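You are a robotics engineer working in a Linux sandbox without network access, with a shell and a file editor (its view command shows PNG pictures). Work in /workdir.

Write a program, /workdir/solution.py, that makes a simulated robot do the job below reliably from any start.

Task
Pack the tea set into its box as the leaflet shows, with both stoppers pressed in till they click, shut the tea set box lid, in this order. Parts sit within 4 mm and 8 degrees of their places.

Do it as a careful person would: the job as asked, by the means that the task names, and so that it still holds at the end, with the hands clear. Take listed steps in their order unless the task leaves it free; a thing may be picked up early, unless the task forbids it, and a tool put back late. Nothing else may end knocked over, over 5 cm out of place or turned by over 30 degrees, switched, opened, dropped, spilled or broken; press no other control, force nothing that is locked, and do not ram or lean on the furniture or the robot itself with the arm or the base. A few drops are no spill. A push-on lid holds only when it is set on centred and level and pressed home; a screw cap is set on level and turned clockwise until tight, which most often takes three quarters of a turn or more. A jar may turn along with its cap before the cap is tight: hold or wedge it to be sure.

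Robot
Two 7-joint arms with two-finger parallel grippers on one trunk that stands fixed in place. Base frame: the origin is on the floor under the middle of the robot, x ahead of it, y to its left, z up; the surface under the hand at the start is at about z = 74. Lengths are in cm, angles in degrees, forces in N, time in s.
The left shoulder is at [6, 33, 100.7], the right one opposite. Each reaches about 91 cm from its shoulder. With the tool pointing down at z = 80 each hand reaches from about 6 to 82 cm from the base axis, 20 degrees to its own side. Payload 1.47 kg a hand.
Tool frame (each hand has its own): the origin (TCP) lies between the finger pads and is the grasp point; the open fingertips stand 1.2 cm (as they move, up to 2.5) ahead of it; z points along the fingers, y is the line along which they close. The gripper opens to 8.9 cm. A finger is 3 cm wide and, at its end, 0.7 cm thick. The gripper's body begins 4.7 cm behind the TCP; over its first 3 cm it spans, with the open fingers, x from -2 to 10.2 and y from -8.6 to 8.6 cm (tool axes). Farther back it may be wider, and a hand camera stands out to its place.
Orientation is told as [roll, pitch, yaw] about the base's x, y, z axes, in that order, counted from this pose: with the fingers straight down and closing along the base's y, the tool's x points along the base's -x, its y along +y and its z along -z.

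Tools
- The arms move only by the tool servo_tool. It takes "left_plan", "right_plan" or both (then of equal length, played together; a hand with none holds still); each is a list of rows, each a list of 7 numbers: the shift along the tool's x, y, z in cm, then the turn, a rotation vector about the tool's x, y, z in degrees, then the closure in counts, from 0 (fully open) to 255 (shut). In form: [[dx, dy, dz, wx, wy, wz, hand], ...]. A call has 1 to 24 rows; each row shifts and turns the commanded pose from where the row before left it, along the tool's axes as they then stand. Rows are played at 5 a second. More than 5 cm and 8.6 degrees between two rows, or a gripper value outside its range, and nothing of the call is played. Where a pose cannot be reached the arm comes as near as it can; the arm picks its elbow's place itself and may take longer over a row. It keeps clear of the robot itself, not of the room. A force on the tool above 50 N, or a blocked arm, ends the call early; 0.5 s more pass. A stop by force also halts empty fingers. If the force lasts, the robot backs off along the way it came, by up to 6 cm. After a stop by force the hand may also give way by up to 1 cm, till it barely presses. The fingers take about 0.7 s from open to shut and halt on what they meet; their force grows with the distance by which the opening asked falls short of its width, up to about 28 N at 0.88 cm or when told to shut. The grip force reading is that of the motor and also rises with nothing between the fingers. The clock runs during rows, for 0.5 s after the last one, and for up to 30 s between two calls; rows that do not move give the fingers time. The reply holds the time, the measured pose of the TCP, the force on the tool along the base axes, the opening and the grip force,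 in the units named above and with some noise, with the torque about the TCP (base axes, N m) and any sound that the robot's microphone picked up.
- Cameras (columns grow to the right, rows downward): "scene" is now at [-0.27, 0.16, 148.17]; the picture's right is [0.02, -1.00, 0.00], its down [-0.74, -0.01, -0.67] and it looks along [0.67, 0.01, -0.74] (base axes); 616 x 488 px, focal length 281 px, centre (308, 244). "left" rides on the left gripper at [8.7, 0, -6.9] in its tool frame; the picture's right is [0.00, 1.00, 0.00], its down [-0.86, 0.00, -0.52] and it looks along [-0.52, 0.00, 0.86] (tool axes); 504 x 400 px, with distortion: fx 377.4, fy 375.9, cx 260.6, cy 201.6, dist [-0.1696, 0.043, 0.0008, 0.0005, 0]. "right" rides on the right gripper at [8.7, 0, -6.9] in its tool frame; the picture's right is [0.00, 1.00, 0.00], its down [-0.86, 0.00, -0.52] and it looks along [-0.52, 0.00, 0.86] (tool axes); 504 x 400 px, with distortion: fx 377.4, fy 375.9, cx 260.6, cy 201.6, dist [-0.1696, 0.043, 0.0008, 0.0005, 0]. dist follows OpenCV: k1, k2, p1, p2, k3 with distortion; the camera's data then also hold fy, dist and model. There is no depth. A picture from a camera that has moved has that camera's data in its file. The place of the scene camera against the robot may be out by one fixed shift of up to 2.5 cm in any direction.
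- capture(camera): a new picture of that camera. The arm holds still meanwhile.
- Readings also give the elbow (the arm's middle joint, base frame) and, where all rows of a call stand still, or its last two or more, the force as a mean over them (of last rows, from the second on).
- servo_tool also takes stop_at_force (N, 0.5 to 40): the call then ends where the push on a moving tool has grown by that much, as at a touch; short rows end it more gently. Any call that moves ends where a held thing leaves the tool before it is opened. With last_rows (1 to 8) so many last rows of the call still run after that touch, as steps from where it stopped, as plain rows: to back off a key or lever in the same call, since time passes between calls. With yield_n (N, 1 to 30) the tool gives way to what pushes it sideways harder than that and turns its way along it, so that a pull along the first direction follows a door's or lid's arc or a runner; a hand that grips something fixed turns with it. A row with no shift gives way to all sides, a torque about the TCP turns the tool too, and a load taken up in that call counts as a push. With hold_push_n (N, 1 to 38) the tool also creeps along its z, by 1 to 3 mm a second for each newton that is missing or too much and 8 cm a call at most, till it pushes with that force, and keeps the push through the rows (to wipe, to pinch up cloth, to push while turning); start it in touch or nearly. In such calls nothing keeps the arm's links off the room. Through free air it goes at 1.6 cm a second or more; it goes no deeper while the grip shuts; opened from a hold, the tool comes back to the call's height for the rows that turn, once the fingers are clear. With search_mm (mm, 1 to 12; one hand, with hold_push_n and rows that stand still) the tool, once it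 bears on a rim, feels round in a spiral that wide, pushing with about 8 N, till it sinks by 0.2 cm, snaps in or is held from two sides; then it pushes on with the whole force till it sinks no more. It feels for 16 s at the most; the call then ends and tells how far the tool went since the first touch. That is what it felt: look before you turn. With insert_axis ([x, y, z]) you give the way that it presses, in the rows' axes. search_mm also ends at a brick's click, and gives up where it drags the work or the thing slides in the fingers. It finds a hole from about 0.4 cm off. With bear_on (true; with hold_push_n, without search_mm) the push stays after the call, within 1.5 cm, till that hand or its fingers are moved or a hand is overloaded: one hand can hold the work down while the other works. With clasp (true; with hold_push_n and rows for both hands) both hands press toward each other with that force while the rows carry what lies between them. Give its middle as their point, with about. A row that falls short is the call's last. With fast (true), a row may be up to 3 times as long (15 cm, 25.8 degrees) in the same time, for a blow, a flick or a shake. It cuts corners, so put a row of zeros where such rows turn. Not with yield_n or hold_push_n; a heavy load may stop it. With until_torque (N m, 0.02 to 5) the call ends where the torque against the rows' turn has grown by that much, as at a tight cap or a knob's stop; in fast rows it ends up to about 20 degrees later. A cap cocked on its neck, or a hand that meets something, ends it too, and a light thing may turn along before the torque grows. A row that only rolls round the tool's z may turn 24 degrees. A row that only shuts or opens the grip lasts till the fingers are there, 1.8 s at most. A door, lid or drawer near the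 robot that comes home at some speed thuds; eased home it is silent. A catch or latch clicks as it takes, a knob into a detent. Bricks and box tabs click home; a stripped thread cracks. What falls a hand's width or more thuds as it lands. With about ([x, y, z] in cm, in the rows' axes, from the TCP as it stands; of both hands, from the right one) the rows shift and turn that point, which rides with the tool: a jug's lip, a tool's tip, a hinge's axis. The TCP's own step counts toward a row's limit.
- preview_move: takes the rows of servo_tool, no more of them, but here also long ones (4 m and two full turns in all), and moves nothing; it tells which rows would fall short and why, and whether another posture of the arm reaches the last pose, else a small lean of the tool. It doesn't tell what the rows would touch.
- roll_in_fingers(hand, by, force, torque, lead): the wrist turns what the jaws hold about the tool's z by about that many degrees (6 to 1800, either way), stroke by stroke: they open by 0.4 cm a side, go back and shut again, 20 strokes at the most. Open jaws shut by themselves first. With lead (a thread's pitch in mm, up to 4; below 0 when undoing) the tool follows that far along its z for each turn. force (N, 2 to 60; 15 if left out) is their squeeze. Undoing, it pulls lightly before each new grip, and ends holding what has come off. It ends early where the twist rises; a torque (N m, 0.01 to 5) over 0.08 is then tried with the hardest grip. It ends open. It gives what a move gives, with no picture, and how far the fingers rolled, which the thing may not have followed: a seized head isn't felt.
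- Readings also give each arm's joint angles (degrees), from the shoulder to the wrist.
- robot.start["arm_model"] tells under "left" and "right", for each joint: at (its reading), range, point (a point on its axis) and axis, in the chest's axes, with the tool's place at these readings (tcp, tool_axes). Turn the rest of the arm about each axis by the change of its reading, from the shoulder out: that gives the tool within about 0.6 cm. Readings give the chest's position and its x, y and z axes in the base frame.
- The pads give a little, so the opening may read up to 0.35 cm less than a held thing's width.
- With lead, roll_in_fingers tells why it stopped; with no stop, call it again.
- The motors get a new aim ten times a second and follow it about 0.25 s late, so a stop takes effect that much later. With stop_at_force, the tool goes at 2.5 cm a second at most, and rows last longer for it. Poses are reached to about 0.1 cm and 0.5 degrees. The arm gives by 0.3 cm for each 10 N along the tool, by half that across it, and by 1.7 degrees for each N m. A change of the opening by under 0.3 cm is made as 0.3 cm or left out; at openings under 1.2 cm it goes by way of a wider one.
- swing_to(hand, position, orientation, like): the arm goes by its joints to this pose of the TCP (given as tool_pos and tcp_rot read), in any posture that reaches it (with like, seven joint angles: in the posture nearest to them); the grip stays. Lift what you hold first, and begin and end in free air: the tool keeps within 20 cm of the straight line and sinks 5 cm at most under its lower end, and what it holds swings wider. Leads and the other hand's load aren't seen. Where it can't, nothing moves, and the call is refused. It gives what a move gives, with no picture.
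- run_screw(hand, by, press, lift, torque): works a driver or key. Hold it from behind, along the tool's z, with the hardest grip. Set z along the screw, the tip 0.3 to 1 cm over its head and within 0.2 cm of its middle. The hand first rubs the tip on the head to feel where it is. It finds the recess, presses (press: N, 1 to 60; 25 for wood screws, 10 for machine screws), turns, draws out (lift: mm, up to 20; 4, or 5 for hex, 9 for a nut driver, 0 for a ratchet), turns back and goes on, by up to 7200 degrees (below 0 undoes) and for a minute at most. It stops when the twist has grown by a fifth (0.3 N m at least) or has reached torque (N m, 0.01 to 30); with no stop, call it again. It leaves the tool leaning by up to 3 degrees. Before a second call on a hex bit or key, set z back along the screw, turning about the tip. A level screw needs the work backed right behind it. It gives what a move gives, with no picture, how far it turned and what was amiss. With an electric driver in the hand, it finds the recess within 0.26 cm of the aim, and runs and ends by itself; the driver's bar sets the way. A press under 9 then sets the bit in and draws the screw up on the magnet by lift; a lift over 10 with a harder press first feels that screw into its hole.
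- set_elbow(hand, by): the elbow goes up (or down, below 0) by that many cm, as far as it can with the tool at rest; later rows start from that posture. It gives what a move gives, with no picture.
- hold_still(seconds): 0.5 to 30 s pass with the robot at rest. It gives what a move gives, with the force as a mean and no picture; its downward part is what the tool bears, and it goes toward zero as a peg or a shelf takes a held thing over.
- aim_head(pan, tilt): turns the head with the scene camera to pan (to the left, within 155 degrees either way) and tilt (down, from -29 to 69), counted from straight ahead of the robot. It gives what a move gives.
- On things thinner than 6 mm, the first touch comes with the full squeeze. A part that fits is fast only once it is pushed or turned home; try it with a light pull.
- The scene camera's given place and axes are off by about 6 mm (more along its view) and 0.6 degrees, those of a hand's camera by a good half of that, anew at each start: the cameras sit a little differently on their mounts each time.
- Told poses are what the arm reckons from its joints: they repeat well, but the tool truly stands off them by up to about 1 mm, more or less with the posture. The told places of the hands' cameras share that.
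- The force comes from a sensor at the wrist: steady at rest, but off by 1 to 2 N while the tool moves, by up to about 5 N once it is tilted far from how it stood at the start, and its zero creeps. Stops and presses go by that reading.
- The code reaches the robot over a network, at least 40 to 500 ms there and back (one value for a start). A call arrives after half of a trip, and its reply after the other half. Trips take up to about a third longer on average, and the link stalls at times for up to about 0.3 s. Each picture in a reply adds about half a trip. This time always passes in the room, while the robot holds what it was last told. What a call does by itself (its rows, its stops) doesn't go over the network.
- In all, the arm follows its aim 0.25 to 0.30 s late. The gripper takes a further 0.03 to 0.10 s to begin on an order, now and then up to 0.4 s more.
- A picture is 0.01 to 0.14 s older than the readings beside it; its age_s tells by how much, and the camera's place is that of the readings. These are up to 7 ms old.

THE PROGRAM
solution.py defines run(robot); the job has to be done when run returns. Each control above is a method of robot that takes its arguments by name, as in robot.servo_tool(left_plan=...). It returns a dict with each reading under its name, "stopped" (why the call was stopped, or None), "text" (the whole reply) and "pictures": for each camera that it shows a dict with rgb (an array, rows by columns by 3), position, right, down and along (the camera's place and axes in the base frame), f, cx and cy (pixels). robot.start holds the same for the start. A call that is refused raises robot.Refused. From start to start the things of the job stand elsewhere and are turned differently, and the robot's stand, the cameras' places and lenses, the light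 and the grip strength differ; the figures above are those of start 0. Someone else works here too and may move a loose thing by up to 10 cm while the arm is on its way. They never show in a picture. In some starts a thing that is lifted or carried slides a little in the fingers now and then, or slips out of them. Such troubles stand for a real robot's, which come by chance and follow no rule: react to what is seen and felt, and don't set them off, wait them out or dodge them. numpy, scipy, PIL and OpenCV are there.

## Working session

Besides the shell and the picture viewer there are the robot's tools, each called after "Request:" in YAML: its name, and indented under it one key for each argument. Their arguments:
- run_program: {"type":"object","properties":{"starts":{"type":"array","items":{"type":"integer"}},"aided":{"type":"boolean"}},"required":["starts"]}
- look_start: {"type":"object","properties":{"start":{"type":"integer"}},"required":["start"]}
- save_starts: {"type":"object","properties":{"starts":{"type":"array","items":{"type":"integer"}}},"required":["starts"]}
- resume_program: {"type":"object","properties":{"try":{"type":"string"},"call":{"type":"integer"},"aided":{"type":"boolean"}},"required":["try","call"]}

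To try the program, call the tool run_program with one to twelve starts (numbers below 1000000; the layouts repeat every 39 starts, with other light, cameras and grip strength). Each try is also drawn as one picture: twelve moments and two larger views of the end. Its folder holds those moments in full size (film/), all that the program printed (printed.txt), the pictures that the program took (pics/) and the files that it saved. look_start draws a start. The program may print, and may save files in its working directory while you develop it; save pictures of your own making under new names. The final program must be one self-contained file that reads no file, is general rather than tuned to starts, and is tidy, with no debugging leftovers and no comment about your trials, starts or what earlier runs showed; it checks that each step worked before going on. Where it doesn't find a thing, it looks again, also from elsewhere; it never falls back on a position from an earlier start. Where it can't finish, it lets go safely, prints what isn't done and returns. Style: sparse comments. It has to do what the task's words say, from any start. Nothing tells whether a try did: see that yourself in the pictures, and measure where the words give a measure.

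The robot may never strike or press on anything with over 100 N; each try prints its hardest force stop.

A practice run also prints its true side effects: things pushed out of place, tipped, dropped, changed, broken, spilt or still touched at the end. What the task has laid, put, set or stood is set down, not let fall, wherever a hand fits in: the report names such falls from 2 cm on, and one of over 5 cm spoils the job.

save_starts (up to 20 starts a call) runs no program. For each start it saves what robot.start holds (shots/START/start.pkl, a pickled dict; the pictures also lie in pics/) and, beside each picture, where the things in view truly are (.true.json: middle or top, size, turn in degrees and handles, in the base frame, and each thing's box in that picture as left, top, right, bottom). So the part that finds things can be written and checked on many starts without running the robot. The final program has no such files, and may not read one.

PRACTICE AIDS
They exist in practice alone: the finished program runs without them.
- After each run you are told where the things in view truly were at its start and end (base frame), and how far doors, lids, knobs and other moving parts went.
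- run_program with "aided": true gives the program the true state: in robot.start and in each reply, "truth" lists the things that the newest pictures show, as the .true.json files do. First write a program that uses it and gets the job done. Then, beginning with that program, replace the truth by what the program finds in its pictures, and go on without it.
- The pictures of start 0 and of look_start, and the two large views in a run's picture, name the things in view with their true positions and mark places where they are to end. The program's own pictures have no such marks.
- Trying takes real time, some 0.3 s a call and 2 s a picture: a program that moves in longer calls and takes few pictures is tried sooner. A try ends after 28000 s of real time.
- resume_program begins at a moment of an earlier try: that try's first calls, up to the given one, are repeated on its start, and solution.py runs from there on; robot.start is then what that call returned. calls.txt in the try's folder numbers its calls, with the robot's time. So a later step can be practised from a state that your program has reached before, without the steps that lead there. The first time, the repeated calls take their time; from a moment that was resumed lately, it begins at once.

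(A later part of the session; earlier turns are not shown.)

```bash
cd /workdir; cat src/e_world.py
```

```text
# ---------------------------------------------------------------- what is known of the table

def within(point, parts):
    return any(norm((point - top)[:2]) < r + 0.7 for part in parts for top, r in part.columns())


class World:
    SHAPE = (100, 150)
    CORNER = np.array([15, -75])

    def __init__(self):
        self.box, self.angle, self.parts = frame(), LID_OPEN, []
        self.rest = LID_OPEN    # the angle of the open lid, less if it leans on something
        self.standing, self.room = [], []
        self.in_doubt, self.checked = False, False      # whether the head has to look at the box, or just has
        self.mirages = []       # (kind, place) where the fingers found nothing
        self.cells = grid(*map(np.arange, self.SHAPE), [TABLE]) + [*self.CORNER, 0]
        self.seen = np.zeros(len(self.cells))       # how often each cell was seen, -1 where a part has gone
        self.bare = np.zeros(len(self.cells), bool)
        self.clutter = np.full(self.SHAPE, 99.0)

    def furnish(self, scene):
        self.front, self.left = find_table(scene, self.box)
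        back = self.front + TABLE_DEPTH
        self.leaflet = find_leaflet(scene, self.box, back)
        # The strip beyond the leaflet, where other leaflets stand, is kept clear as well.
        along = (-22, 90) if self.leaflet[1, 3] < self.box[1, 3] else (-90, 22)
        face = self.leaflet @ frame(LEAFLET[0] * [0, 1, 0], (-30, 0, 0))
        self.standing = [cuboid(face, along, (-0.7, 20), (0, 31.5))]
        self.room = [cuboid(frame(), (self.front, back), (-150, self.left), (0, TABLE)),
                     cuboid(frame(), (back - 1, 200), (-200, 200), (0, 250))]

    def solids(self):
        return box_solids(self.box, self.angle) + self.standing

    def foam(self):
        return cuboid(self.box, (-HALF_X, HALF_X), (-HALF_Y, HALF_Y), (0, FOAM))

    def on_table(self, points, margin=0.0):
        """Whether points lie on the open table, off the box and the leaflet."""
        local, behind = apply(inverse(self.box), points), apply(inverse(self.leaflet), points)
        return ((points[..., 0] > self.front - EDGE_DOUBT + margin) & (points[..., 0] < self.front + TABLE_DEPTH - 4)
                & (points[..., 1] < self.left + EDGE_DOUBT - margin) & (points[..., 1] > self.box[1, 3] - 62)
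                & ((np.abs(local[..., 0]) > HALF_X + margin) | (np.abs(local[..., 1]) > HALF_Y + margin))
                & ((np.abs(behind[..., 0]) > 21) | (behind[..., 1] < -9 - margin)))

    def hidden_by_lid(self):
        """Whether there is table behind the lid that no picture has shown well."""
        x, y, _ = apply(inverse(self.box), self.cells[(self.seen < 1) & self.on_table(self.cells, 2)]).T
        return np.count_nonzero((np.abs(x) < HALF_X) & (y > 0) & (y < HALF_Y + 22)) > 6

    def under_lid(self, part):
        """Whether the part stands so close behind the hinge that the open lid would rest on it."""
        return any(abs(x) < HALF_X + r and 0 < y - HALF_Y < r + 3.8 + z / 3 and z > 2
                   for top, r in part.columns() for x, y, z in [apply(inverse(self.box), top)])

    def overhung(self, kind, pose):
        """Whether a part that is lifted from there would touch the lid."""
        lid = cuboid(lid_frame(self.box, self.angle), (-HALF_X, HALF_X), (0, 2 * HALF_Y), (0, LID_DEPTH))
        hull = apply(pose, kind.hull) + UP * np.arange(HOVER + 1)[:, None, None]
        return bool((hull @ lid[:, :3].T < lid[:, 3] + 0.1).all(-1).any())

    def in_box(self, point):
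        return bool((np.abs(apply(inverse(self.box), point)[:2]) < [HALF_X, HALF_Y]).all())

    def loose(self, kind=None):
        return [part for part in self.parts if part.seat is None and kind in (None, part.kind)]

    def filling(self, seat):
        return next((part for part in self.parts if part.seat is seat), None)

    def empty_seats(self):
        return [seat for seat in SEATS if not self.filling(seat)]

    def ready_for(self, seat):
        if seat.host:
            return self.filling(host_seat(seat))
        others = [apply(part.pose, UP * part.kind.belly) for part in self.loose() if part.kind is not seat.kind]
        return all(norm((other - self.seat_pose(seat)[:3, 3])[:2]) > seat.radius for other in others)

    def missing(self):
        return Counter(seat.kind for seat in SEATS) - Counter(part.kind for part in self.parts if part.sure)

    def seat_pose(self, seat):
        return (self.seat_pose(host_seat(seat)) if seat.host else self.box) @ frame(seat.at)

    def set_box(self, box):
        for part in self.parts:
            if part.seat:
                part.pose = box @ inverse(self.box) @ part.pose
        self.box = box

    def gaps(self, centres, radii, others, ignore=None):
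        """For each set of balls, its least distance from anything in the room."""
        rim = [cuboid(self.box, x, y, (0, RIM)) for x, y in (
            ((-HALF_X, HALF_X), (-HALF_Y, 0.4 - HALF_Y)), ((-HALF_X, 0.4 - HALF_X), (-HALF_Y, HALF_Y)),
            ((HALF_X - 0.4, HALF_X), (-HALF_Y, HALF_Y)))]
        gap = np.full(centres.shape[:-1], np.inf)
        for planes in self.solids()[1:] + self.room + rim + [self.foam()]:
            d = np.maximum(centres @ planes[:, :3].T - planes[:, 3], 0)
            gap = np.minimum(gap, np.einsum('...i,...i', d, d))
        gap = np.sqrt(gap)
        low = centres[..., 2] - radii < TABLE + 15
        points = centres[low]
        index = np.clip((points[:, :2] - self.CORNER).round().astype(int), 0, np.subtract(self.SHAPE, 1))
        near = np.hypot(self.clutter[tuple(index.T)], np.maximum(points[:, 2] - TABLE - 4.6, 0))
        for part in self.parts:
            for top, r in part.columns() if part is not ignore else ():
                d = points - top
                near = np.minimum(near, np.hypot(np.maximum(np.hypot(d[:, 0], d[:, 1]) - r, 0), np.maximum(d[:, 2], 0)))
        gap[low] = np.minimum(gap[low], near)
        lower, upper = centres.min((0, 1)), centres.max((0, 1))
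        for ball in others[norm(others[:, :3] - np.clip(others[:, :3], lower, upper)) < others[:, 3] + 10]:
            d = centres - ball[:3]
            gap = np.minimum(gap, np.sqrt(np.einsum('...i,...i', d, d)) - ball[3])
        return (gap - radii).min(-1)

    def in_view(self, view, cells):
        """Whether a part at each of these places would show well."""
        shown = view.depth(cells) < 48
        for offset in circle(2.2, 1.5, 4):
            shown[shown] = view.shows(cells[shown] + offset)
        return shown

    def note(self, view):
        """Enter what a picture shows: the parts on the table, and where it is bare."""
        guesses = [(kind, pose) for kind, pose in blobs(view)
                   if self.on_table(pose[:3, 3]) and view.depth(pose[:3, 3]) < 50]
        expected = [part for part in self.loose()
                    if self.on_table(part.at) and not part.toppled and self.in_view(view, part.at[None])[0]]
        sightings = [one for one in judge(view, guesses + [(part.kind, part.pose) for part in expected])
                     if self.on_table(one.pose[:3, 3], 0.5)
                     and not within(one.pose[:3, 3], [part for part in self.parts if part.toppled])
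                     and all(kind is not one.kind or norm(at - one.pose[:3, 3]) > 1.5 for kind, at in self.mirages)]
        found = []
        for group in detect(view, sightings):
            best = group[0]
            others = [part for part in self.loose() if part not in found]
            part = min(others, key=lambda other: norm(other.at - best.pose[:3, 3]), default=None)
            if part is None or norm(part.at - best.pose[:3, 3]) > 2.5:
                if (best.shown < 0.85 and best.score < 0.7) or (best.score < 0.6 and not self.missing()[best.kind]):
                    continue
                part = Part(best.kind, best.pose)
                self.parts.append(part)
            self.update(part, view, group)
            found.append(part)
        self.seen = np.where(self.in_view(view, self.cells), np.maximum(self.seen, 0) + 1, self.seen)
        for part in expected:
            if part not in found:
                part.trust -= 0.25
                gone = view.scale(part.at) > 0.4 * part.weight and likeness(view, part.kind, part.pose)[0] < 0.12
                if gone or part.trust < 0:
                    self.forget(part, 14 if part.sure else 0)
        self.bare |= view.shows(self.cells) & (norm(view.sample(view.project(self.cells))[:, :2]) < 0.09)
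        for part in self.loose():
            for top, r in part.columns():
                self.bare |= norm((self.cells - top)[:, :2]) < r + 1.5 + 0.5 * (top[2] - TABLE)
        taken = (self.on_table(self.cells, 1.5) & ~self.bare).reshape(self.SHAPE)
        taken = ndimage.binary_opening(taken, np.ones((3, 3)))
        taken[0, 0] = True
        self.clutter = np.maximum(ndimage.distance_transform_edt(~taken) - 1, 0)

    def update(self, part, view, sightings):
        shown = max(one.shown for one in sightings)
        weight = shown**2 * float(view.scale(part.at))
        for one in sightings:
            part.votes[one.kind] = part.votes.get(one.kind, 0) + one.score * weight**2
        kind = max(part.votes, key=part.votes.get)
        pose, score = next(((one.pose, one.score) for one in sightings if one.kind is kind), (None, 0))
        if pose is None:
            part.trust -= 0.25
            return
        if kind is not part.kind or norm(pose[:3, 3] - part.at) > 1.0:
            part.kind, part.trust, part.weight, part.turn_weight = kind, 0, 0, 0
        part.trust = min(part.trust + score - 0.3, 1.5)
        if weight > 0.8 * part.weight:
            part.pose, part.weight = frame(pose[:3, 3], yaw_of(pose if kind is SCOOP else part.pose)), weight
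        if len(kind.marks):
            turned, clarity = turn_of(view, kind, pose)
            part.turn_to(yaw_of(turned), clarity * shown**2)

    def strays(self, views, kind):
        """Places where the pictures show the colour of this kind, but no known part."""
        points, inner = [], np.array([HALF_X - 1, HALF_Y - 1, FOAM])
        for view, floor in itertools.product(views, (TABLE, TABLE + FOAM)):
            for point in (pose[:3, 3] for other, pose in blobs(view, floor) if other.colour == kind.colour):
                inside = apply(self.box, np.clip(apply(inverse(self.box), point), -inner, inner))
                if view.depth(point) < 50 and (self.on_table(point) if floor == TABLE else norm(inside - point) < 3.5):
                    points.append(point if floor == TABLE else inside)
        alike = [part for part in self.parts if part.sure and (part.kind.colour == kind.colour or not part.seat)]
        return [point for point in points if not within(point, alike)]

    def fit_fallen(self, views, kind, point):
        """The pose near the point at which a fallen part best fits the views, and how well it does."""
        across, starts = np.arange(-3, 3.1, 0.5), []
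        if self.on_table(point):
            for turns in (leanings(kind, [lean]) for lean in (0, 180, *SIDE_RESTS.get(kind, []))):
                height = -apply(turns[0], kind.body - UP * kind.height / 2)[:, 2].min()
                starts += placings(views, kind, turns, point + grid(across, across, [height]))
            fits = any_way_up(views, kind, starts, (1, 1, 0, 0, 0, 15), (0.8, 0.5, 0.3, 0.15))
            return max(fits, key=lambda found: found[1])
        cells = point + grid(across, across, np.arange(-0.5, 5.1, 0.5))
        for part in self.parts:
            x, y, z = apply(inverse(part.pose), cells).T
            cells = cells[np.hypot(x, y) >= np.interp(z, part.kind.z, part.kind.r, 0, 0)]
        seats = [self.seat_pose(seat) for seat in self.empty_seats() if seat.kind is kind]
        starts = placings(views, kind, leanings(kind, (0, 30, 60, 90, 135, 180)), cells)
        starts += [pose for pose in seats if norm(pose[:3, 3] - point) < 6]
        views = [view.but(solids=view.solids + [self.foam()]) for view in views]

        def merit(fitted):
            pose, match = fitted
            seated = lean_of(pose) < 8 and any(norm((pose - seat)[:3, 3]) < 0.5 for seat in seats)
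            return match + 0.15 * seated - self.sunk(apply(pose, kind.body))

        return max(any_way_up(views, kind, starts, (1, 1, 1, 15, 15, 15), (0.6, 0.4, 0.25, 0.15)), key=merit)

    def sunk(self, points):
        """Whether any of the points lies well inside the foam."""
        local = apply(inverse(self.box), points)
        floor = FOAM * (np.abs(local[:, :2]) < [HALF_X, HALF_Y]).all(1)
        for seat in SEATS:
            floor[norm(local[:, :2] - seat.at[:2]) < seat.radius + 0.3 * bool(seat.radius)] = seat.at[2]
        return bool((local[:, 2] < floor - 0.7).any())

    def forget(self, part, radius):
        """The part is not where it was: the table around has to be looked at again."""
        if part in self.parts:
            self.parts.remove(part)
        self.seen[norm((self.cells - part.at)[:, :2]) < radius] = -1

    def free_spots(self, part):
        """Places on the table with room for the part, the roomiest and nearest first."""
        free = self.bare & self.on_table(self.cells, 1) & (self.seen >= 1)
        free &= (self.cells[:, 0] > self.front + 1) & (self.cells[:, 1] < self.left - 1)
        for other in self.parts:
            for top, r in other.columns() if other is not part else ():
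                free &= norm((self.cells - top)[:, :2]) > r
        local = apply(inverse(self.box), self.cells)
        free &= (np.abs(local[:, 0]) > HALF_X + 3) | (local[:, 1] < -HALF_Y - 3) | (local[:, 1] > 30)
        room = ndimage.distance_transform_edt(free.reshape(self.SHAPE)).ravel() - part.kind.extent
        cost = 0.25 * np.maximum(self.cells[:, 0] - 55, 0) + 0.03 * norm(self.cells - part.at) - np.minimum(room, 4)
        spots = []
        for i in np.flatnonzero(room > 1.5)[np.argsort(cost[room > 1.5])]:
            if len(spots) < 14 and all(norm(self.cells[i] - spot) > 9 for spot in spots):
                spots.append(self.cells[i])
        return spots
```

```bash
cd /workdir; cat src/g_job.py
```

```text
# ---------------------------------------------------------------- the job

RESETTINGS = 4      # how often a part that does not sit well is taken up again
YIELDING = 0.03     # cm by which the hand gives way to the lid for each N


class Packer:
    def __init__(self, robot):
        self.robot, self.world = robot, World()
        self.arms = [Arm(robot, side) for side in SIDES]
        self.planner = Planner(self.world, self.arms)
        self.head_error, self.tries, self.resettings = np.zeros(3), Counter(), Counter()
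        self.origins = {}       # for each arm, the part that it took last and how
        self.lowering = []      # the moves that have lowered the lid
        self.leading = None     # the move of the hand that took the lid last
        self.recent = []        # the views since a part was last taken
        self.examined = []      # (kind, place) where a fallen part was looked for
        self.fell = {}          # where a part of each kind has last left the hand by itself

    def free_arms(self):
        return [arm for arm in self.arms if arm not in self.planner.holds and arm.load is None]

    # Moving and looking

    def go(self, arm, goal, opening=None):
        opening = arm.opening if opening is None else opening
        arm.grip(min(opening, arm.opening))
        try:
            self.swing_along(arm, goal)
        except Mishap:
            if not arm.lost_load():
                self.planner.setbacks.append((arm, shifted(goal, -UP * HOVER)))
            raise
        arm.grip(opening)

    def swing_along(self, arm, goal):
        route = self.planner.route(arm, goal)
        for _ in range(40):
            joints, pose = route.pop(0)
            stopped = arm.swing((joints, pose))
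            if arm.heard('thud') and self.world.angle and not (self.planner.holds or self.world.in_doubt):
                self.world.in_doubt = True
                raise Mishap('something has fallen, perhaps the lid')
            if stopped or norm(arm.pose[:3, 3] - pose[:3, 3]) > 1.5:
                if not arm.lost_load():
                    arm.back_off()
                    self.world.in_doubt = not self.planner.holds
                break
            if not route:
                return
            if np.abs(arm.posture[0] - joints).max() > 0.3:
                route = self.planner.route(arm, goal)
        raise Mishap(f'the {arm.side} hand did not arrive: {stopped or "it fell short"}')

    def park(self, arm):
        if arm not in self.planner.holds and norm(arm.state[:3] - arm.home[:3]) > 3:
            self.go(arm, arm.home)

    def travel(self, arm, goal, opening=None):
        for other in set(self.arms) - {arm}:
            self.park(other)
        self.go(arm, goal, opening)

    def look(self, arm):
        view = arm.look()
        view.solids = self.world.solids()
        for holder, balls in self.planner.holds.items():
            if holder is not arm:
                view.cover_balls(balls[:, :3], balls[:, 3] - 1.5)
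        self.recent = self.recent[-40:] + [view]
        return view

    def viewpoints(self, arm, targets, distance):
        """Free states, at random, from which the hand's camera looks at the targets."""
        random = self.planner.random
        states = np.c_[np.zeros((len(targets), 3)), random.uniform(-180, 180, len(targets)),
                       random.choice([0, 15, 31, 31, 45, 60, 75], len(targets))]
        camera = tool_frame(states) @ CAMERA
        states = arm.chain.unwound(shifted(states, targets - distance * camera[:, :3, 2] - camera[:, :3, 3]))
        states = states[(states[:, 2] > TABLE + 11) & (np.abs(states[:, 3] - arm.chain.azimuth(states)) < 150)]
        return states[self.planner.room(arm, states, OPEN, least=3) > 3] if len(states) else states

    def imagine(self, arm, state):
        return arm.wide_view.but(pose=tool_frame(state) @ CAMERA, solids=self.world.solids())

    def look_from_head(self):
        picture = self.robot.capture(camera='scene')['pictures']['scene']
        scene = View(picture, np.median(View(picture).tone[..., :2], (0, 1)))
        scene.pose = frame(self.head_error) @ scene.told
        return scene

    def spot_box(self):
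        """Find the open box with the head's camera, which is turned if it has to be."""
        for aim in (None, (0, 45), (25, 45), (-25, 45), (0, 30)):
            if aim:
                self.robot.aim_head(pan=aim[0], tilt=aim[1])
            scene = self.look_from_head()
            box, _, match = find_box(scene)
            if match > 0.75:
                return scene, box
        raise Mishap('the open box was not found')

    def prepare(self):
        for arm in self.arms[::-1]:
            arm.swing(arm.posture_at(arm.home))
            arm.wide_view = arm.look()
        scene, box = self.spot_box()
        self.world.box = box
        self.world.furnish(scene)
        views = []
        for arm in self.arms:
            views += self.calibrate(arm)
            self.head_error = self.world.box[:3, 3] - box[:3, 3]
            scene.pose = frame(self.head_error) @ scene.told
            self.world.furnish(scene)
        for view in views:
            view.solids = self.world.solids()
            self.world.note(view)

    def calibrate(self, arm):
        """Look at the box from several sides, to find both it and how the camera sits on the hand."""
        world, views, boxes, headings = self.world, [], [], []
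        for distance in (36, 21, 33, 21, 30, 36):
            targets = apply(world.box, self.planner.random.uniform((-9, -8, FOAM), (9, 3, FOAM), (400, 3)))
            edges = apply(world.box, BOX_EDGES[::8, 0])

            def merit(state):
                new = min((abs(wrap(state[3] - other)) for other in headings), default=0)
                return np.sqrt(self.imagine(arm, state).shows(edges).mean()) * (60 + new) - 0.3 * abs(state[4] - 20)

            state = max(self.viewpoints(arm, targets, distance), key=merit, default=None)
            if state is None:
                continue
            self.travel(arm, state, OPEN)
            view = self.look(arm)
            view.solids = view.solids[1:]
            box, agree = find_pockets(view, world.box, 1.2 if views else 4.5)
            if agree > 0.4:
                world.box = box
                views.append(view)
                boxes.append(box)
                headings.append(state[3])
            if len(views) == 4:
                break
        if len(views) < 2:
            raise Mishap(f'the {arm.side} camera could not make out the box')
        arm.eye, world.box = fit_mount(views, boxes)
        around = apply(world.box, outline(rectangle(-23, 23, -16, 11, 0), 1, True)[:, 0])
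        for view in views:
            view.solids = world.solids()
        tints = np.vstack([view.sample(view.project(around[view.shows(around)]))[:, :2] for view in views])
        cast = np.median(np.r_[tints[norm(tints) < 0.22], [(0, 0)]], 0)
        arm.balance = arm.balance + cast
        for view in views:
            view.tone[..., :2] -= cast
        return views

    def survey(self, enough, passes=1):
        """Look over the table till enough() holds or nothing is left to see."""
        world = self.world
        for _ in range(20):
            doubtful = [part.at for part in world.loose() if not part.sure and world.missing()[part.kind]]
            unseen = world.cells[(world.seen < passes) & world.on_table(world.cells, 2)]
            wanted = np.vstack([unseen[::3], *doubtful * 60])
            if enough() or not len(wanted):
                break
            options = []
            for arm in self.free_arms():
                targets = self.planner.random.choice(wanted, 450)
                for state in self.viewpoints(arm, targets, 35 if passes == 1 else 27)[:90]:
                    effort = 150 + norm((state - arm.state) * [1, 1, 1, 0.2, 0.4]) + 0.7 * abs(state[4] - 31)
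                    gain = world.in_view(self.imagine(arm, state), wanted).sum()
                    options.append((gain / effort, arm, state))
            merit, arm, state = max(options, key=lambda option: option[0], default=(0, None, None))
            if merit == 0:
                break
            self.travel(arm, state, OPEN)
            world.note(self.look(arm))
        return enough()

    def close_up(self, point, distance=22, besides=()):
        """A picture of a place from near by: from above, or from another side than these views."""
        def effort(arm, state):
            along = (tool_frame(state) @ CAMERA)[:3, 2]
            askew = max((100 * along @ view.pose[:3, 2] for view in besides), default=0.5 * abs(state[4] - 31))
            return norm((state - arm.state) * [1, 1, 1, 0.2, 0.4]) + 4 * askew

        for farther in (0, 5, 10, 17):
            options = [(arm, state) for arm in self.free_arms()
                       for state in self.viewpoints(arm, np.tile(point, (300, 1)), distance + farther)
                       if self.world.in_view(self.imagine(arm, state), point[None])[0]]
            if options:
                arm, state = min(options, key=lambda option: effort(*option))
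                self.travel(arm, state, OPEN)
                return self.look(arm)
        raise Mishap('no hand can get a close look')

    def refit_box(self, view, load=None):
        world, covered = self.world, view.covered.copy()
        for part in world.parts + [load] * bool(load):
            view.paint(apply(part.pose, part.kind.hull), covered, grow=3)
        view = view.but(covered=covered, solids=view.solids[1:])
        if view.shows(apply(world.box, BOX_EDGES[:, 0])).sum() > 30:
            box, agree = follow_box(view, world.box)
            if agree > 0.5:
                world.set_box(box)
                world.checked = False
            elif agree < 0.35 and not world.checked:
                world.in_doubt = True
                raise Mishap('the box is not where it was')

    def check_box(self):
        """See from the head where the box stands and at which angle its lid rests."""
        world = self.world
        for arm in self.arms:
            self.park(arm)
        box, world.angle, match = find_box(self.look_from_head(), world.box, world.rest)
        if match > 0.8 and norm(twist(inverse(world.box) @ box) * [1, 1, 0, 0, 0, 0.3]) > 1:
            world.set_box(box)
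        world.in_doubt, world.checked = False, True

    # Taking and putting

    def reach_for(self, part, target):
        """Bring a hand over the part and look at it from there. Gives the way to move it."""
        kind, hidden = part.kind, False
        for looks in range(5):
            way = self.planner.way(part, target, self.free_arms())
            if way is None:
                raise Mishap(f'no grip for the {kind.name}')
            hover = shifted(way.take, UP * HOVER)
            if looks and norm((way.arm.state - hover) * [1, 1, 1, 0.06, 0.06]) < 1.5:
                break
            self.travel(way.arm, hover, part.gape)
            if hidden or looks == 4:
                break
            view = self.look(way.arm)
            hidden = not self.inspect(view, part, 0.7)
            if hidden or not (looks or part.turn_seen):
                view = self.close_up(part.at + UP * kind.height, 17, [view] * (kind is PITCHER))
                if not self.inspect(view, part, 0):
                    self.world.forget(part, 14)
                    self.world.note(view)
            if part.kind is not kind or part not in self.world.parts:
                raise Mishap(f'the {kind.name} is not where it was seen')
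        return way

    def inspect(self, view, part, share):
        """Whether the view shows this share of the part's outline, and bears out what and where it is."""
        kind = part.kind
        if not self.world.on_table(part.at):
            self.measure([view], part, 0.02)
            return True
        sightings = judge(view, [(other, part.pose) for other in KINDS if other.colour == kind.colour])
        if (likeness(view, kind, part.pose)[1] < share
                or not any(one.kind is kind and one.score > 0.35 for one in sightings)):
            return False
        part.weight = 0
        self.world.update(part, view, sightings)
        return True

    def take(self, part, way):
        arm, kind, world = way.arm, part.kind, self.world
        arm.align(shifted(way.take, UP * 3))
        if arm.line(way.take, 0.5, stop_at_force=6) and arm.state[2] > way.take[2] + 0.3:
            self.give_way(arm, way.take, f'the fingers met something at the {kind.name}')
        arm.grip(part.width - SQUEEZE)
        width = float(arm.read('opening'))
        if not part.width - 0.6 < width < part.width + 0.5:
            empty = width < arm.opening + 0.2
            if empty:
                world.mirages.append((kind, part.at))
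            if empty or world.on_table(part.at):
                world.forget(part, 14)
            arm.grip(part.gape)
            self.give_way(arm, way.take, f'the fingers missed the {kind.name}')
        tool = arm.pose
        across = (part.at - tool[:3, 3]) @ tool[:3, 1] * tool[:3, 1]
        turn = wrap(arm.state[3] - yaw_of(part.pose), 180) if kind is SCOOP else 0
        arm.load = Part(kind, inverse(tool) @ frame(-across) @ part.pose @ frame(turn=turn))
        world.parts.remove(part)
        self.origins[arm], self.recent = (part, way), []
        if stopped := arm.line(shifted(way.take, UP * HOVER), 1.0):
            raise Mishap(f'lifting the {kind.name} was stopped: {stopped}')

    def give_way(self, arm, state, reason):
        self.planner.setbacks.append((arm, state))
        arm.line(shifted(arm.state, UP * (state[2] + HOVER - arm.state[2])))
        raise Mishap(reason)

    def sight_load(self, arm, jolted):
        """Measure how the held part sits in the fingers. Gives the picture and the part's pose."""
        view, tool, load = self.look(arm), arm.pose, arm.load
        kind, width = load.kind, float(arm.read('opening'))
        if not arm.holds_load():
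            raise Mishap(f'the {kind.name} slipped out of the fingers')
        tip = tip_ahead(width)
        fingers = [cuboid(tool, (-1.55, 1.55), y, (tip - 5, tip + 0.05))
                   for y in ((width / 2, width / 2 + 1.3), (-width / 2 - 1.3, -width / 2))]
        close, pose = [view.but(covered=0 * view.covered, solids=fingers)], tool @ load.pose
        pads, turn = frame(apply(pose, UP * kind.contact), arm.state[3]), bool(kind.period)
        rough = fit_part(close, kind, pose, (0.5, 0.1, 0.5, 1, 5, 0), (1.0, 0.5, 0.2), False, pads)[0]
        starts = [(pose, 0.05), (rough, 0.05), *[(frame(-UP * slide) @ pose, 0.15) for slide in (0.35, 0.7, 1.05)]]
        firm, *slid = (fit_part(close, kind, start, (0.08, 0.05, rise, 0.3, 1 + 2 * jolted, 2 * turn),
                                (0.25, 0.15, 0.1), True, pads) for start, rise in starts)
        pose, agree = max(firm, *slid, key=lambda found: found[1] + (0.1 if kind is SCOOP else 0.15) * (found is firm))
< truncated lines 309-465 >
...d(arm.state, UP * 3))
            world.forget(part, 14)
            world.note(self.close_up(part.at))
        return True

    def set_down(self, arm, part, goal):
        arm.line(shifted(goal, UP * 1.5), 1.0)
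        arm.line(goal, 0.25, stop_at_force=3)
        pose = arm.pose @ arm.load.pose
        if part.toppled:
            arm.let_go()
            return self.seek(arm, replace(part, pose=pose))
        height = TABLE if self.world.on_table(pose[:3, 3]) else part.at[2]
        part.pose = frame([*pose[:2, 3], height], yaw_of(pose) if part.kind.period else 0)
        part.weight = part.turn_weight = 0
        part.trust = 1.0
        self.release(arm, part)
        self.world.note(self.look(arm))

    # The lid

    def sight_lid(self, arm):
        world, view = self.world, self.look(arm)
        self.refit_box(view)
        if self.planner.holds:
            world.angle = follow_lid(view, world.box, world.angle, 10)
        elif world.angle:
            angle = follow_lid(view, world.box, world.angle, 28)
            world.angle = world.rest = angle if angle < LID_OPEN - 6 else LID_OPEN

    def take_lid(self, move):
        arm, world, handle, move.shy = move.arm, self.world, move.handle, 0
        self.travel(arm, self.planner.standoff(arm, move.state(world.box, world.angle), handle.gape), handle.gape)
        self.sight_lid(arm)
        if self.planner.holds and abs(world.angle - move.angles[0]) > 2:
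            self.lead_lid(self.leading, move.angles[0])
            self.sight_lid(arm)
        state = move.state(world.box, world.angle)
        arm.align(backed_off(state, 2.5))
        move.idle = arm.read('wrist_force')
        if arm.line(state, 0.5, stop_at_force=3):
            move.shy = min(norm((arm.state - state)[:3]) + 0.2, 0.7)
            arm.line(move.state(world.box, world.angle), 0.5, stop_at_force=3)
        if norm((arm.state - state)[:3]) < 0.9:
            arm.grip(max(handle.width - 0.6, 0.1))
            if arm.read('grip_force') < 18:
                arm.grip(max(handle.width - 0.95, 0.1))
        self.check_lid(move, 'the fingers missed the lid')
        self.planner.holds[arm], self.leading = arm.balls(arm.posture), move

    def check_lid(self, move, reason, failed=False):
        if failed or abs(move.arm.read('opening') - move.handle.width) > 0.2:
            self.planner.setbacks.append((move.arm, move.arm.state))
            self.let_lid_go(move.arm)
            self.world.in_doubt = not self.planner.holds
            raise Mishap(reason)

    def let_lid_go(self, arm):
        arm.grip(min(arm.read('opening') + 1.7, OPEN))
        self.planner.holds.pop(arm, None)
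        self.lowering = self.lowering if self.planner.holds else []
        arm.line(self.planner.standoff(arm, arm.state, arm.opening), 1.0)

    def lead_lid(self, move, end):
        """Turn the held lid to this angle. The box is light, so the hand yields to any pull in the lid's plane."""
        world, arm = self.world, move.arm

        def axes(angle):
            return lid_frame(world.box, angle)[:3, :3]

        give = (arm.state - move.state(world.box, world.angle))[:3] @ axes(world.angle)
        angles = np.linspace(world.angle, end, 2 + int(abs(end - world.angle) / 4))[1:]
        for stretch in np.array_split(angles, (len(angles) + 1) // 2):
            stopped = arm.follow(tool_frame([shifted(move.state(world.box, a), axes(a) @ give) for a in stretch]))
            world.angle = stretch[-1]
            self.check_lid(move, 'the lid got away from the hand', stopped)
            pull = (arm.read('wrist_force') - move.idle) @ axes(world.angle)
            give += np.clip(YIELDING * pull, -0.3, 0.3) * [1, 1, 0]
        self.planner.holds[arm] = arm.balls(arm.posture)

    def swing_lid(self, move):
        """Take the lid through the move; the hand keeps hold of it unless it ends open or shut."""
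        world, arm, end = self.world, move.arm, move.angles[-1]
        for other in set(self.arms) - {arm}:
            if other in self.planner.holds:
                self.let_lid_go(other)
            self.park(other)
        self.lead_lid(move, np.clip(end, 4, LID_OPEN - 2))
        if end == 0:
            aside = (arm.state - move.state(world.box, world.angle))[:3] * [1, 1, 0]
            easing = [shifted(move.state(world.box, a), aside) for a in np.linspace(3.6, -0.8, 16)]
            arm.follow(tool_frame(easing), stop_at_force=7)
            self.check_lid(move, 'something keeps the lid from shutting', arm.state[2] > move.state(world.box, 2.8)[2])
        world.angle = end
        if end in (0, LID_OPEN):
            self.let_lid_go(arm)
        if end == LID_OPEN:
            self.sight_lid(arm)

    def lower_lid(self, moves):
        for move in moves:
            self.take_lid(move)
            self.lowering.append(move)
            self.swing_lid(move)

    def raise_lid(self):
        """Play backward the moves that have lowered the lid."""
        while self.lowering:
            move = self.lowering[-1].reversed()
            if move.arm not in self.planner.holds:
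                self.take_lid(move)
            self.swing_lid(move)
            self.lowering = self.lowering[:-1]

    def seat_for(self, part):
        return next((seat for seat in self.world.empty_seats() if seat.kind is part.kind), None)

    def blocked(self, wanted):
        """This part, and those that the open lid keeps from being taken or would rest on."""
        planner, world = self.planner, self.world
        with planner.supposing(LID_OPEN, {}):
            return [part for part in world.loose() if part is wanted or (part.sure and self.seat_for(part) and (
                world.under_lid(part) or planner.taking_cost(part, self.arms) == np.inf))]

    def fetch_blocked(self, wanted=None):
        """While one hand holds the lid down, the other brings out what stands behind it."""
        tried = []
        for _ in range(len(self.blocked(wanted)) + 3):
            if parts := [part for part in self.blocked(wanted) if part not in tried]:
                tried.append(min(parts, key=lambda part: self.planner.taking_cost(part, self.free_arms())))
                self.attempt(self.stage, tried[-1], self.seat_for(tried[-1]))
                self.survey(lambda: not self.world.missing(), 0)

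    def clear_behind_lid(self, wanted):
        planner, blocked, options = self.planner, self.blocked(wanted), []
        for moves, angle, holds in planner.lowerings():
            with planner.supposing(angle, holds):
                arms = self.free_arms()
                if (planner.staging(wanted, arms, self.seat_for(wanted)) is not None
                        or planner.towing(wanted, arms) or planner.righting(wanted, arms)):
                    effort = sum(min(planner.taking_cost(part, arms), 5) for part in blocked)
                    options.append((effort + sum(move.cost + 2 for move in moves), moves))
        if options:
            self.lower_lid(min(options, key=lambda option: option[0])[1])
            self.fetch_blocked(wanted)
            self.raise_lid()
        return bool(options)

    def bring_lid_to(self, angle):
        self.raise_lid()
        if self.world.in_doubt:
            self.check_box()
        if bool(self.world.angle) != bool(angle):
            moves = self.planner.lid_moves(self.arms, 0, bool(angle))
            if not moves:
                raise Mishap('no grip on the lid')
            if angle:
                self.lowering = moves
                self.raise_lid()
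            else:
                self.lower_lid(moves)
            self.check_box()
            if bool(self.world.angle) != bool(angle):
                raise Mishap('the lid did not stay where it was led')

    # The whole

    def find(self, kind):
        """Loose parts of this kind; looks for them if none is known."""
        world = self.world

        def known():
            return any(part.sure for part in world.loose(kind))

        fell_in_box = kind in self.fell and world.in_box(self.fell[kind])
        if not any(self.survey(known, passes) for passes in range(3)) and not fell_in_box:
            lowest = {tuple(holds): moves for moves, _, holds in list(self.planner.lowerings())[::-1]}
            behind = apply(world.box, (0, 2 * HALF_Y, 0))
            for moves in sorted(lowest.values(), key=lambda m: (len(m), -norm(m[-1].arm.chain.shoulder - behind))):
                if not known() and world.hidden_by_lid():
                    self.lower_lid(moves)
                    self.survey(known, 2)
                    self.fetch_blocked()
                    self.raise_lid()
        if not known() and not self.examine(kind, self.fell.get(kind, world.box[:3, 3])):
            world.seen[:] = 0
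            self.survey(known)
        return [part for part in world.loose(kind) if part.sure] or world.loose(kind)

    def fill(self, seat):
        parts = self.find(seat.kind)
        if not parts:
            self.tries[seat] += 2
            raise Mishap(f'no {seat.kind.name} was found')
        place = self.world.seat_pose(seat)[:3, 3]
        if inside := [part for part in parts if norm(part.at - place) < 0.8 and not part.toppled]:
            self.resettings[seat] += 1
            if self.resettings[seat] > RESETTINGS:
                inside[0].seat = seat
                return
        parts = inside or [part for part in parts if not self.world.on_table(part.at)] or parts
        ways = {part: way for part in parts if (way := self.planner.way(part, self.world.seat_pose(seat), self.arms))}
        if ways:
            self.pack(min(ways, key=lambda part: ways[part].cost), seat)
        elif not any(self.stage(part, seat) or self.clear_behind_lid(part) or self.make_room(part) for part in parts):
            self.survey(lambda: False)
            raise Mishap(f'the {seat.kind.name} cannot be reached')

    def recover(self, arm):
        """Empty the hand: set its part back where it was taken, or look for one that has slipped out."""
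        arm.raise_elbow()
        for again in range(4):
            if arm.holds_load():
                part, way = self.origins[arm]
                with suppress(Mishap):
                    if self.world.in_doubt and again < 2 and not self.planner.holds:
                        self.check_box()
                    self.go(arm, shifted(way.take, UP * HOVER))
                    self.set_down(arm, part, way.take)
        if arm.lost_load():
            lost, arm.load = replace(self.origins[arm][0], pose=arm.pose @ arm.load.pose), None
            self.seek(arm, lost)

    def seek(self, arm, lost):
        """See where and how a part has come to rest that was last known in this hand."""
        world, self.fell[lost.kind], self.recent, self.examined = self.world, lost.at, [], []
        world.forget(lost, 20)
        arm.line(shifted(arm.state, UP * 5))
        arm.sounds = ''
        self.close_up(np.array([*lost.at[:2], TABLE + FOAM]), 30)
        if not self.examine(lost.kind, lost.at) and (seat := self.seat_for(lost)) and seat.host:
            # On its host it is hard to tell from the host's neck, so the fingers will try there.
            if norm((world.seat_pose(seat)[:3, 3] - lost.at)[:2]) < 5:
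                world.parts.append(Part(lost.kind, world.seat_pose(seat), {lost.kind: 1e3}, 1.0))

    def examine(self, kind, near):
        """Look from several sides at what could be a fallen part. Gives whether it was found."""
        world = self.world
        points = np.reshape(world.strays(self.recent, kind), (-1, 3))
        sightings = (norm(points[:, None] - points) < 2.5).sum(1)
        for _ in range(4):
            tried = sum((norm(points - place) < 3 for other, place in self.examined if other is kind), 0 * sightings)
            if (tried > 1).all():
                break
            cost = norm(points - near) / 12 - np.log(sightings) + 2.5 * tried + 99 * (tried > 1)
            point, views = points[cost.argmin()], []
            self.examined.append((kind, point))
            with suppress(Mishap):
                for _ in range(3):
                    views.append(self.close_up(point + 2 * UP, 21, views))
            pose, match = world.fit_fallen(views, kind, point) if views else (None, 0)
            if match > 0.33:
                for place in (world.seat_pose(seat)[:3, 3] for seat in world.empty_seats() if seat.kind is kind):
                    if lean_of(pose) < 12 and norm((place - pose[:3, 3])[:2]) < 0.7:
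                        pose = frame(place, yaw_of(pose))
                part = Part(kind, pose, {kind: 1e3}, 1.0)
                world.parts = [other for other in world.parts if other.seat or not within(other.at, [part])] + [part]
                world.note(views[0])
                return True
        return False

    def attempt(self, step, *arguments, **options):
        """Whether the step went through. If not, the hands are emptied."""
        try:
            step(*arguments, **options)
        except Exception as mishap:
            print(f'Setback: {mishap}')
            for arm in self.arms:
                with suppress(Exception):
                    self.recover(arm)
            return False
        return True

    def work(self):
        world, tries = self.world, self.tries
        if not any(self.attempt(self.prepare) for _ in range(2)):
            return
        self.attempt(self.survey, lambda: not world.missing())
        for limit in (7, 12):
            while seats := [seat for seat in world.empty_seats() if tries[seat] < limit and world.ready_for(seat)]:
                tries[seats[0]] += 1
                if self.attempt(self.bring_lid_to, LID_OPEN):
                    self.attempt(self.fill, seats[0])
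        for _ in range(0 if world.empty_seats() else 5):
            self.attempt(self.bring_lid_to, 0)

    def finish(self):
        """Let go of everything, take the hands away and tell what is not done."""
        for arm in self.arms:
            self.attempt(self.recover, arm)
            if arm.load:
                self.attempt(arm.line, shifted(arm.state, UP * (TABLE - arm.state[2])), 0.5, stop_at_force=3)
                self.attempt(arm.let_go)
        self.attempt(self.raise_lid)
        for arm in self.arms:
            if arm in self.planner.holds:
                self.attempt(self.let_lid_go, arm)
            self.attempt(self.park, arm)
        undone = [f'the {seat.kind.name} is not packed' for seat in self.world.empty_seats()]
        undone += [f'the {seat.kind.name} may not sit right'
                   for seat, count in self.resettings.items() if count > RESETTINGS]
        undone += ['the lid is not shut'] * bool(self.world.angle or self.world.in_doubt)
        print('Not done: ' + '; '.join(undone) if undone else 'The tea set is packed and the lid is shut.')


def run(robot):
    packer = Packer(robot)
    try:
        packer.work()
    finally:
        packer.finish()
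```

```bash
cd /workdir; sed -n 306,468p src/g_job.py
```

```text
        firm, *slid = (fit_part(close, kind, start, (0.08, 0.05, rise, 0.3, 1 + 2 * jolted, 2 * turn),
                                (0.25, 0.15, 0.1), True, pads) for start, rise in starts)
        pose, agree = max(firm, *slid, key=lambda found: found[1] + (0.1 if kind is SCOOP else 0.15) * (found is firm))
        if agree > 0.4:
            load.pose = inverse(tool) @ pose
        return view, Part(kind, tool @ load.pose)

    def aim(self, arm, target, heading):
        """The state at which the held part stands upright at the target."""
        held, period = arm.load.pose, arm.load.kind.period
        state = np.array([0, 0, 0, heading, upright_tilt(held)])
        if period:
            state[3] += wrap(yaw_of(target) - yaw_of(tool_frame(state) @ held), period)
        return shifted(state, target[:3, 3] - (tool_frame(state) @ held)[:3, 3])

    def put(self, way, seat):
        """Lower the held part into its seat, feeling past any rim that it meets."""
        arm, world, kind = way.arm, self.world, seat.kind
        nudge = np.zeros(3)
        for attempt in range(5):
            held = arm.load.at
            self.refit_box(*self.sight_load(arm, attempt > 0))
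            nudge *= norm(arm.load.at - held) < 0.35
            target = world.seat_pose(seat)
            if seat.host:
                target[:2, 3] = (target[:3, 3] + apply(world.filling(host_seat(seat)).pose, seat.at))[:2] / 2
            goal = shifted(self.aim(arm, target, way.put[3]), nudge)
            goal[2] = max(goal[2], way.put[2] + way.short - (0.1 if way.short else 1))
            depth = 1.0 if seat.host else FOAM - seat.at[2]
            if stopped := arm.align(shifted(goal, UP * (depth + 0.5 - way.short))):
                raise Mishap(f'lowering the {kind.name} was stopped: {stopped}')
            margin = 0.45 if kind in STOPPERS or way.short else 0.2
            away = self.feel_down(arm, shifted(goal, UP * margin), apply(target, UP * depth))
            if away is not None:
                nudge += 0.16 * away
            elif self.press_home(arm, shifted(goal, UP * min(way.put[2] + way.short - goal[2], 0))):
                part = Part(kind, target, seat=seat)
                self.release(arm, part)
                return part
            arm.line(shifted(goal, UP * HOVER), 1.0)
        self.give_way(arm, goal, f'the {kind.name} does not go into its place')

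    def feel_down(self, arm, goal, mouth):
        """Go down to the goal. If the load bears on a rim on the way, gives the way off that rim."""
        free = arm.wrench(mouth)
        for _ in range(3):
            if arm.line(goal, 0.25, stop_at_force=3.5):
                arm.line(shifted(arm.state, -0.25 * UP))
            force, torque = arm.wrench(mouth) - free
            if arm.state[2] < goal[2] + 0.2 and force[2] < 1 + 0.7 * norm(force[:2]):
                return None
            if norm(force) > 1.2:
                break
        away = force * [1, 1, 0] + np.cross(torque, UP) / arm.load.kind.extent
        return away / max(norm(away), 0.3)

    def press_home(self, arm, goal):
        if arm.load.kind not in STOPPERS:
            arm.line(goal, 0.25, stop_at_force=2)
            return True
        for force in (13, 19, 25):
            arm.line(shifted(goal, -UP * force / 8), 0.15, stop_at_force=force)
            if arm.heard('snap'):
                return True
        return False

    def release(self, arm, part):
        self.world.parts.append(part)
        arm.let_go()

    def measure(self, views, part, rise):
        """Fit a part that is in the box. Gives the share of its edges that agree."""
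        kind, world, boxes = part.kind, self.world, []
        seat = part.seat or self.seat_for(part)
        for view in views:
            self.refit_box(view)
            boxes.append(world.box)
        views = [view.but(pose=world.box @ inverse(box) @ view.pose, solids=view.solids + [world.foam()])
                 for view, box in zip(views, boxes)]
        spread = (0.3, 0.3, rise, 2, 2 * len(views), 4 * (kind is SCOOP))
        fits = [fit_part(views, kind, part.pose, spread, (0.5, 0.25, 0.12))]
        if kind is SCOOP and seat:      # its edges resemble those of its slot, and an end may lie on the foam
            for x, y in grid((-0.6, -0.3, 0, 0.3, 0.6), (-0.1, 0, 0.1)):
                start = world.seat_pose(seat) @ frame((x, y, 0.29 * bool(x)), (0, -3 * np.sign(x), 0))
                fits.append(fit_part(views, kind, start, spread, (0.12, 0.1)))
        part.pose, agree = max(fits, key=lambda found: (
            found[1] - 0.015 * lean_of(found[0]) - 0.1 * norm(found[0][:3, 3] - part.at)))
        for view in views if len(kind.marks) else ():
            turned, clarity = turn_of(view, kind, part.pose)
            if clarity > 1.8:
                part.turn_to(yaw_of(turned), clarity)
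        return agree

    def sits_well(self, arm, part):
        """Whether a packed part is as the leaflet shows. In any doubt, a look from another side decides."""
        kind, views = part.kind, [self.look(arm)]

        def well():
            part.pose, part.turn_weight = self.world.seat_pose(part.seat), 2.4
            agree = self.measure(views, part, 0.12 * len(views))
            off = inverse(self.world.seat_pose(part.seat)) @ part.pose
            end_on_rim = kind is SCOOP and (abs(off[2, 0]) > sin(1.7) or agree < 0.75)
            return (agree > 0.4 and norm(off[:3, 3]) < 0.38 and lean_of(off) < 5 and not end_on_rim
                    and abs(wrap(yaw_of(off), kind.period or 1)) < {POT_LID: 15, POT: 8}.get(kind, 5.5))

        if well() and part.turn_seen and kind not in (SCOOP, PITCHER):
            return True
        with suppress(Mishap):
            views.append(self.close_up(part.at + UP * kind.belly, 19, views))
        return well()

    def carry(self, way):
        self.go(way.arm, shifted(way.put, UP * HOVER))

    def pack(self, part, seat):
        way = self.reach_for(part, self.world.seat_pose(seat))
        self.take(part, way)
        self.carry(way)
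        part = self.put(way, seat)
        if not self.sits_well(way.arm, part) and part.kind not in STOPPERS:
            part.seat, part.trust = None, 1.0
            raise Mishap(f'the {part.kind.name} does not sit well')

    def stage(self, part, seat, shunned=None):
        """Move the part to a place on the table from which it can be packed."""
        if way := self.planner.righting(part, self.free_arms()):
            self.travel(way.arm, shifted(way.take, UP * HOVER), part.gape)
        elif (target := self.planner.staging(part, self.free_arms(), seat, shunned)) is not None:
            way = self.reach_for(part, target)
        else:
            return self.tow(part)
        self.take(part, way)
        self.carry(way)
        self.set_down(way.arm, part, way.put)
        return True

    def make_room(self, wanted):
        """Move away a part that stands close by."""
        near = [part for part in self.world.loose()
                if part is not wanted and part.sure and self.seat_for(part) and wanted.crowded_from(part.at)]
        near.sort(key=lambda part: norm(part.at - wanted.at))
        return any(self.stage(part, self.seat_for(part), wanted) for part in near)

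    def tow(self, part):
        """Pull and turn a scoop that cannot be gripped as it lies."""
        planner, world, arms = self.planner, self.world, self.free_arms()
        if not planner.towing(part, arms):
            return False
        world.note(self.close_up(part.at))
        for _ in range(4):
            part = next(iter(world.loose(SCOOP)), None)
            if not (plan := part and planner.taking_cost(part, arms) == np.inf and planner.towing(part, arms)):
                break
            arm, states = plan
            self.travel(arm, states[0], 0)
            on_top = arm.line(states[1], 0.4, stop_at_force=2)
            lift = arm.state[2] - states[1, 2] - 0.35 if on_top else 0
            if arm.follow(tool_frame(shifted(states[1:], UP * lift)), stop_at_force=12):
                planner.setbacks.append((arm, states[1]))
            arm.line(shifted(arm.state, UP * 3))
            world.forget(part, 14)
            world.note(self.close_up(part.at))
        return True
```

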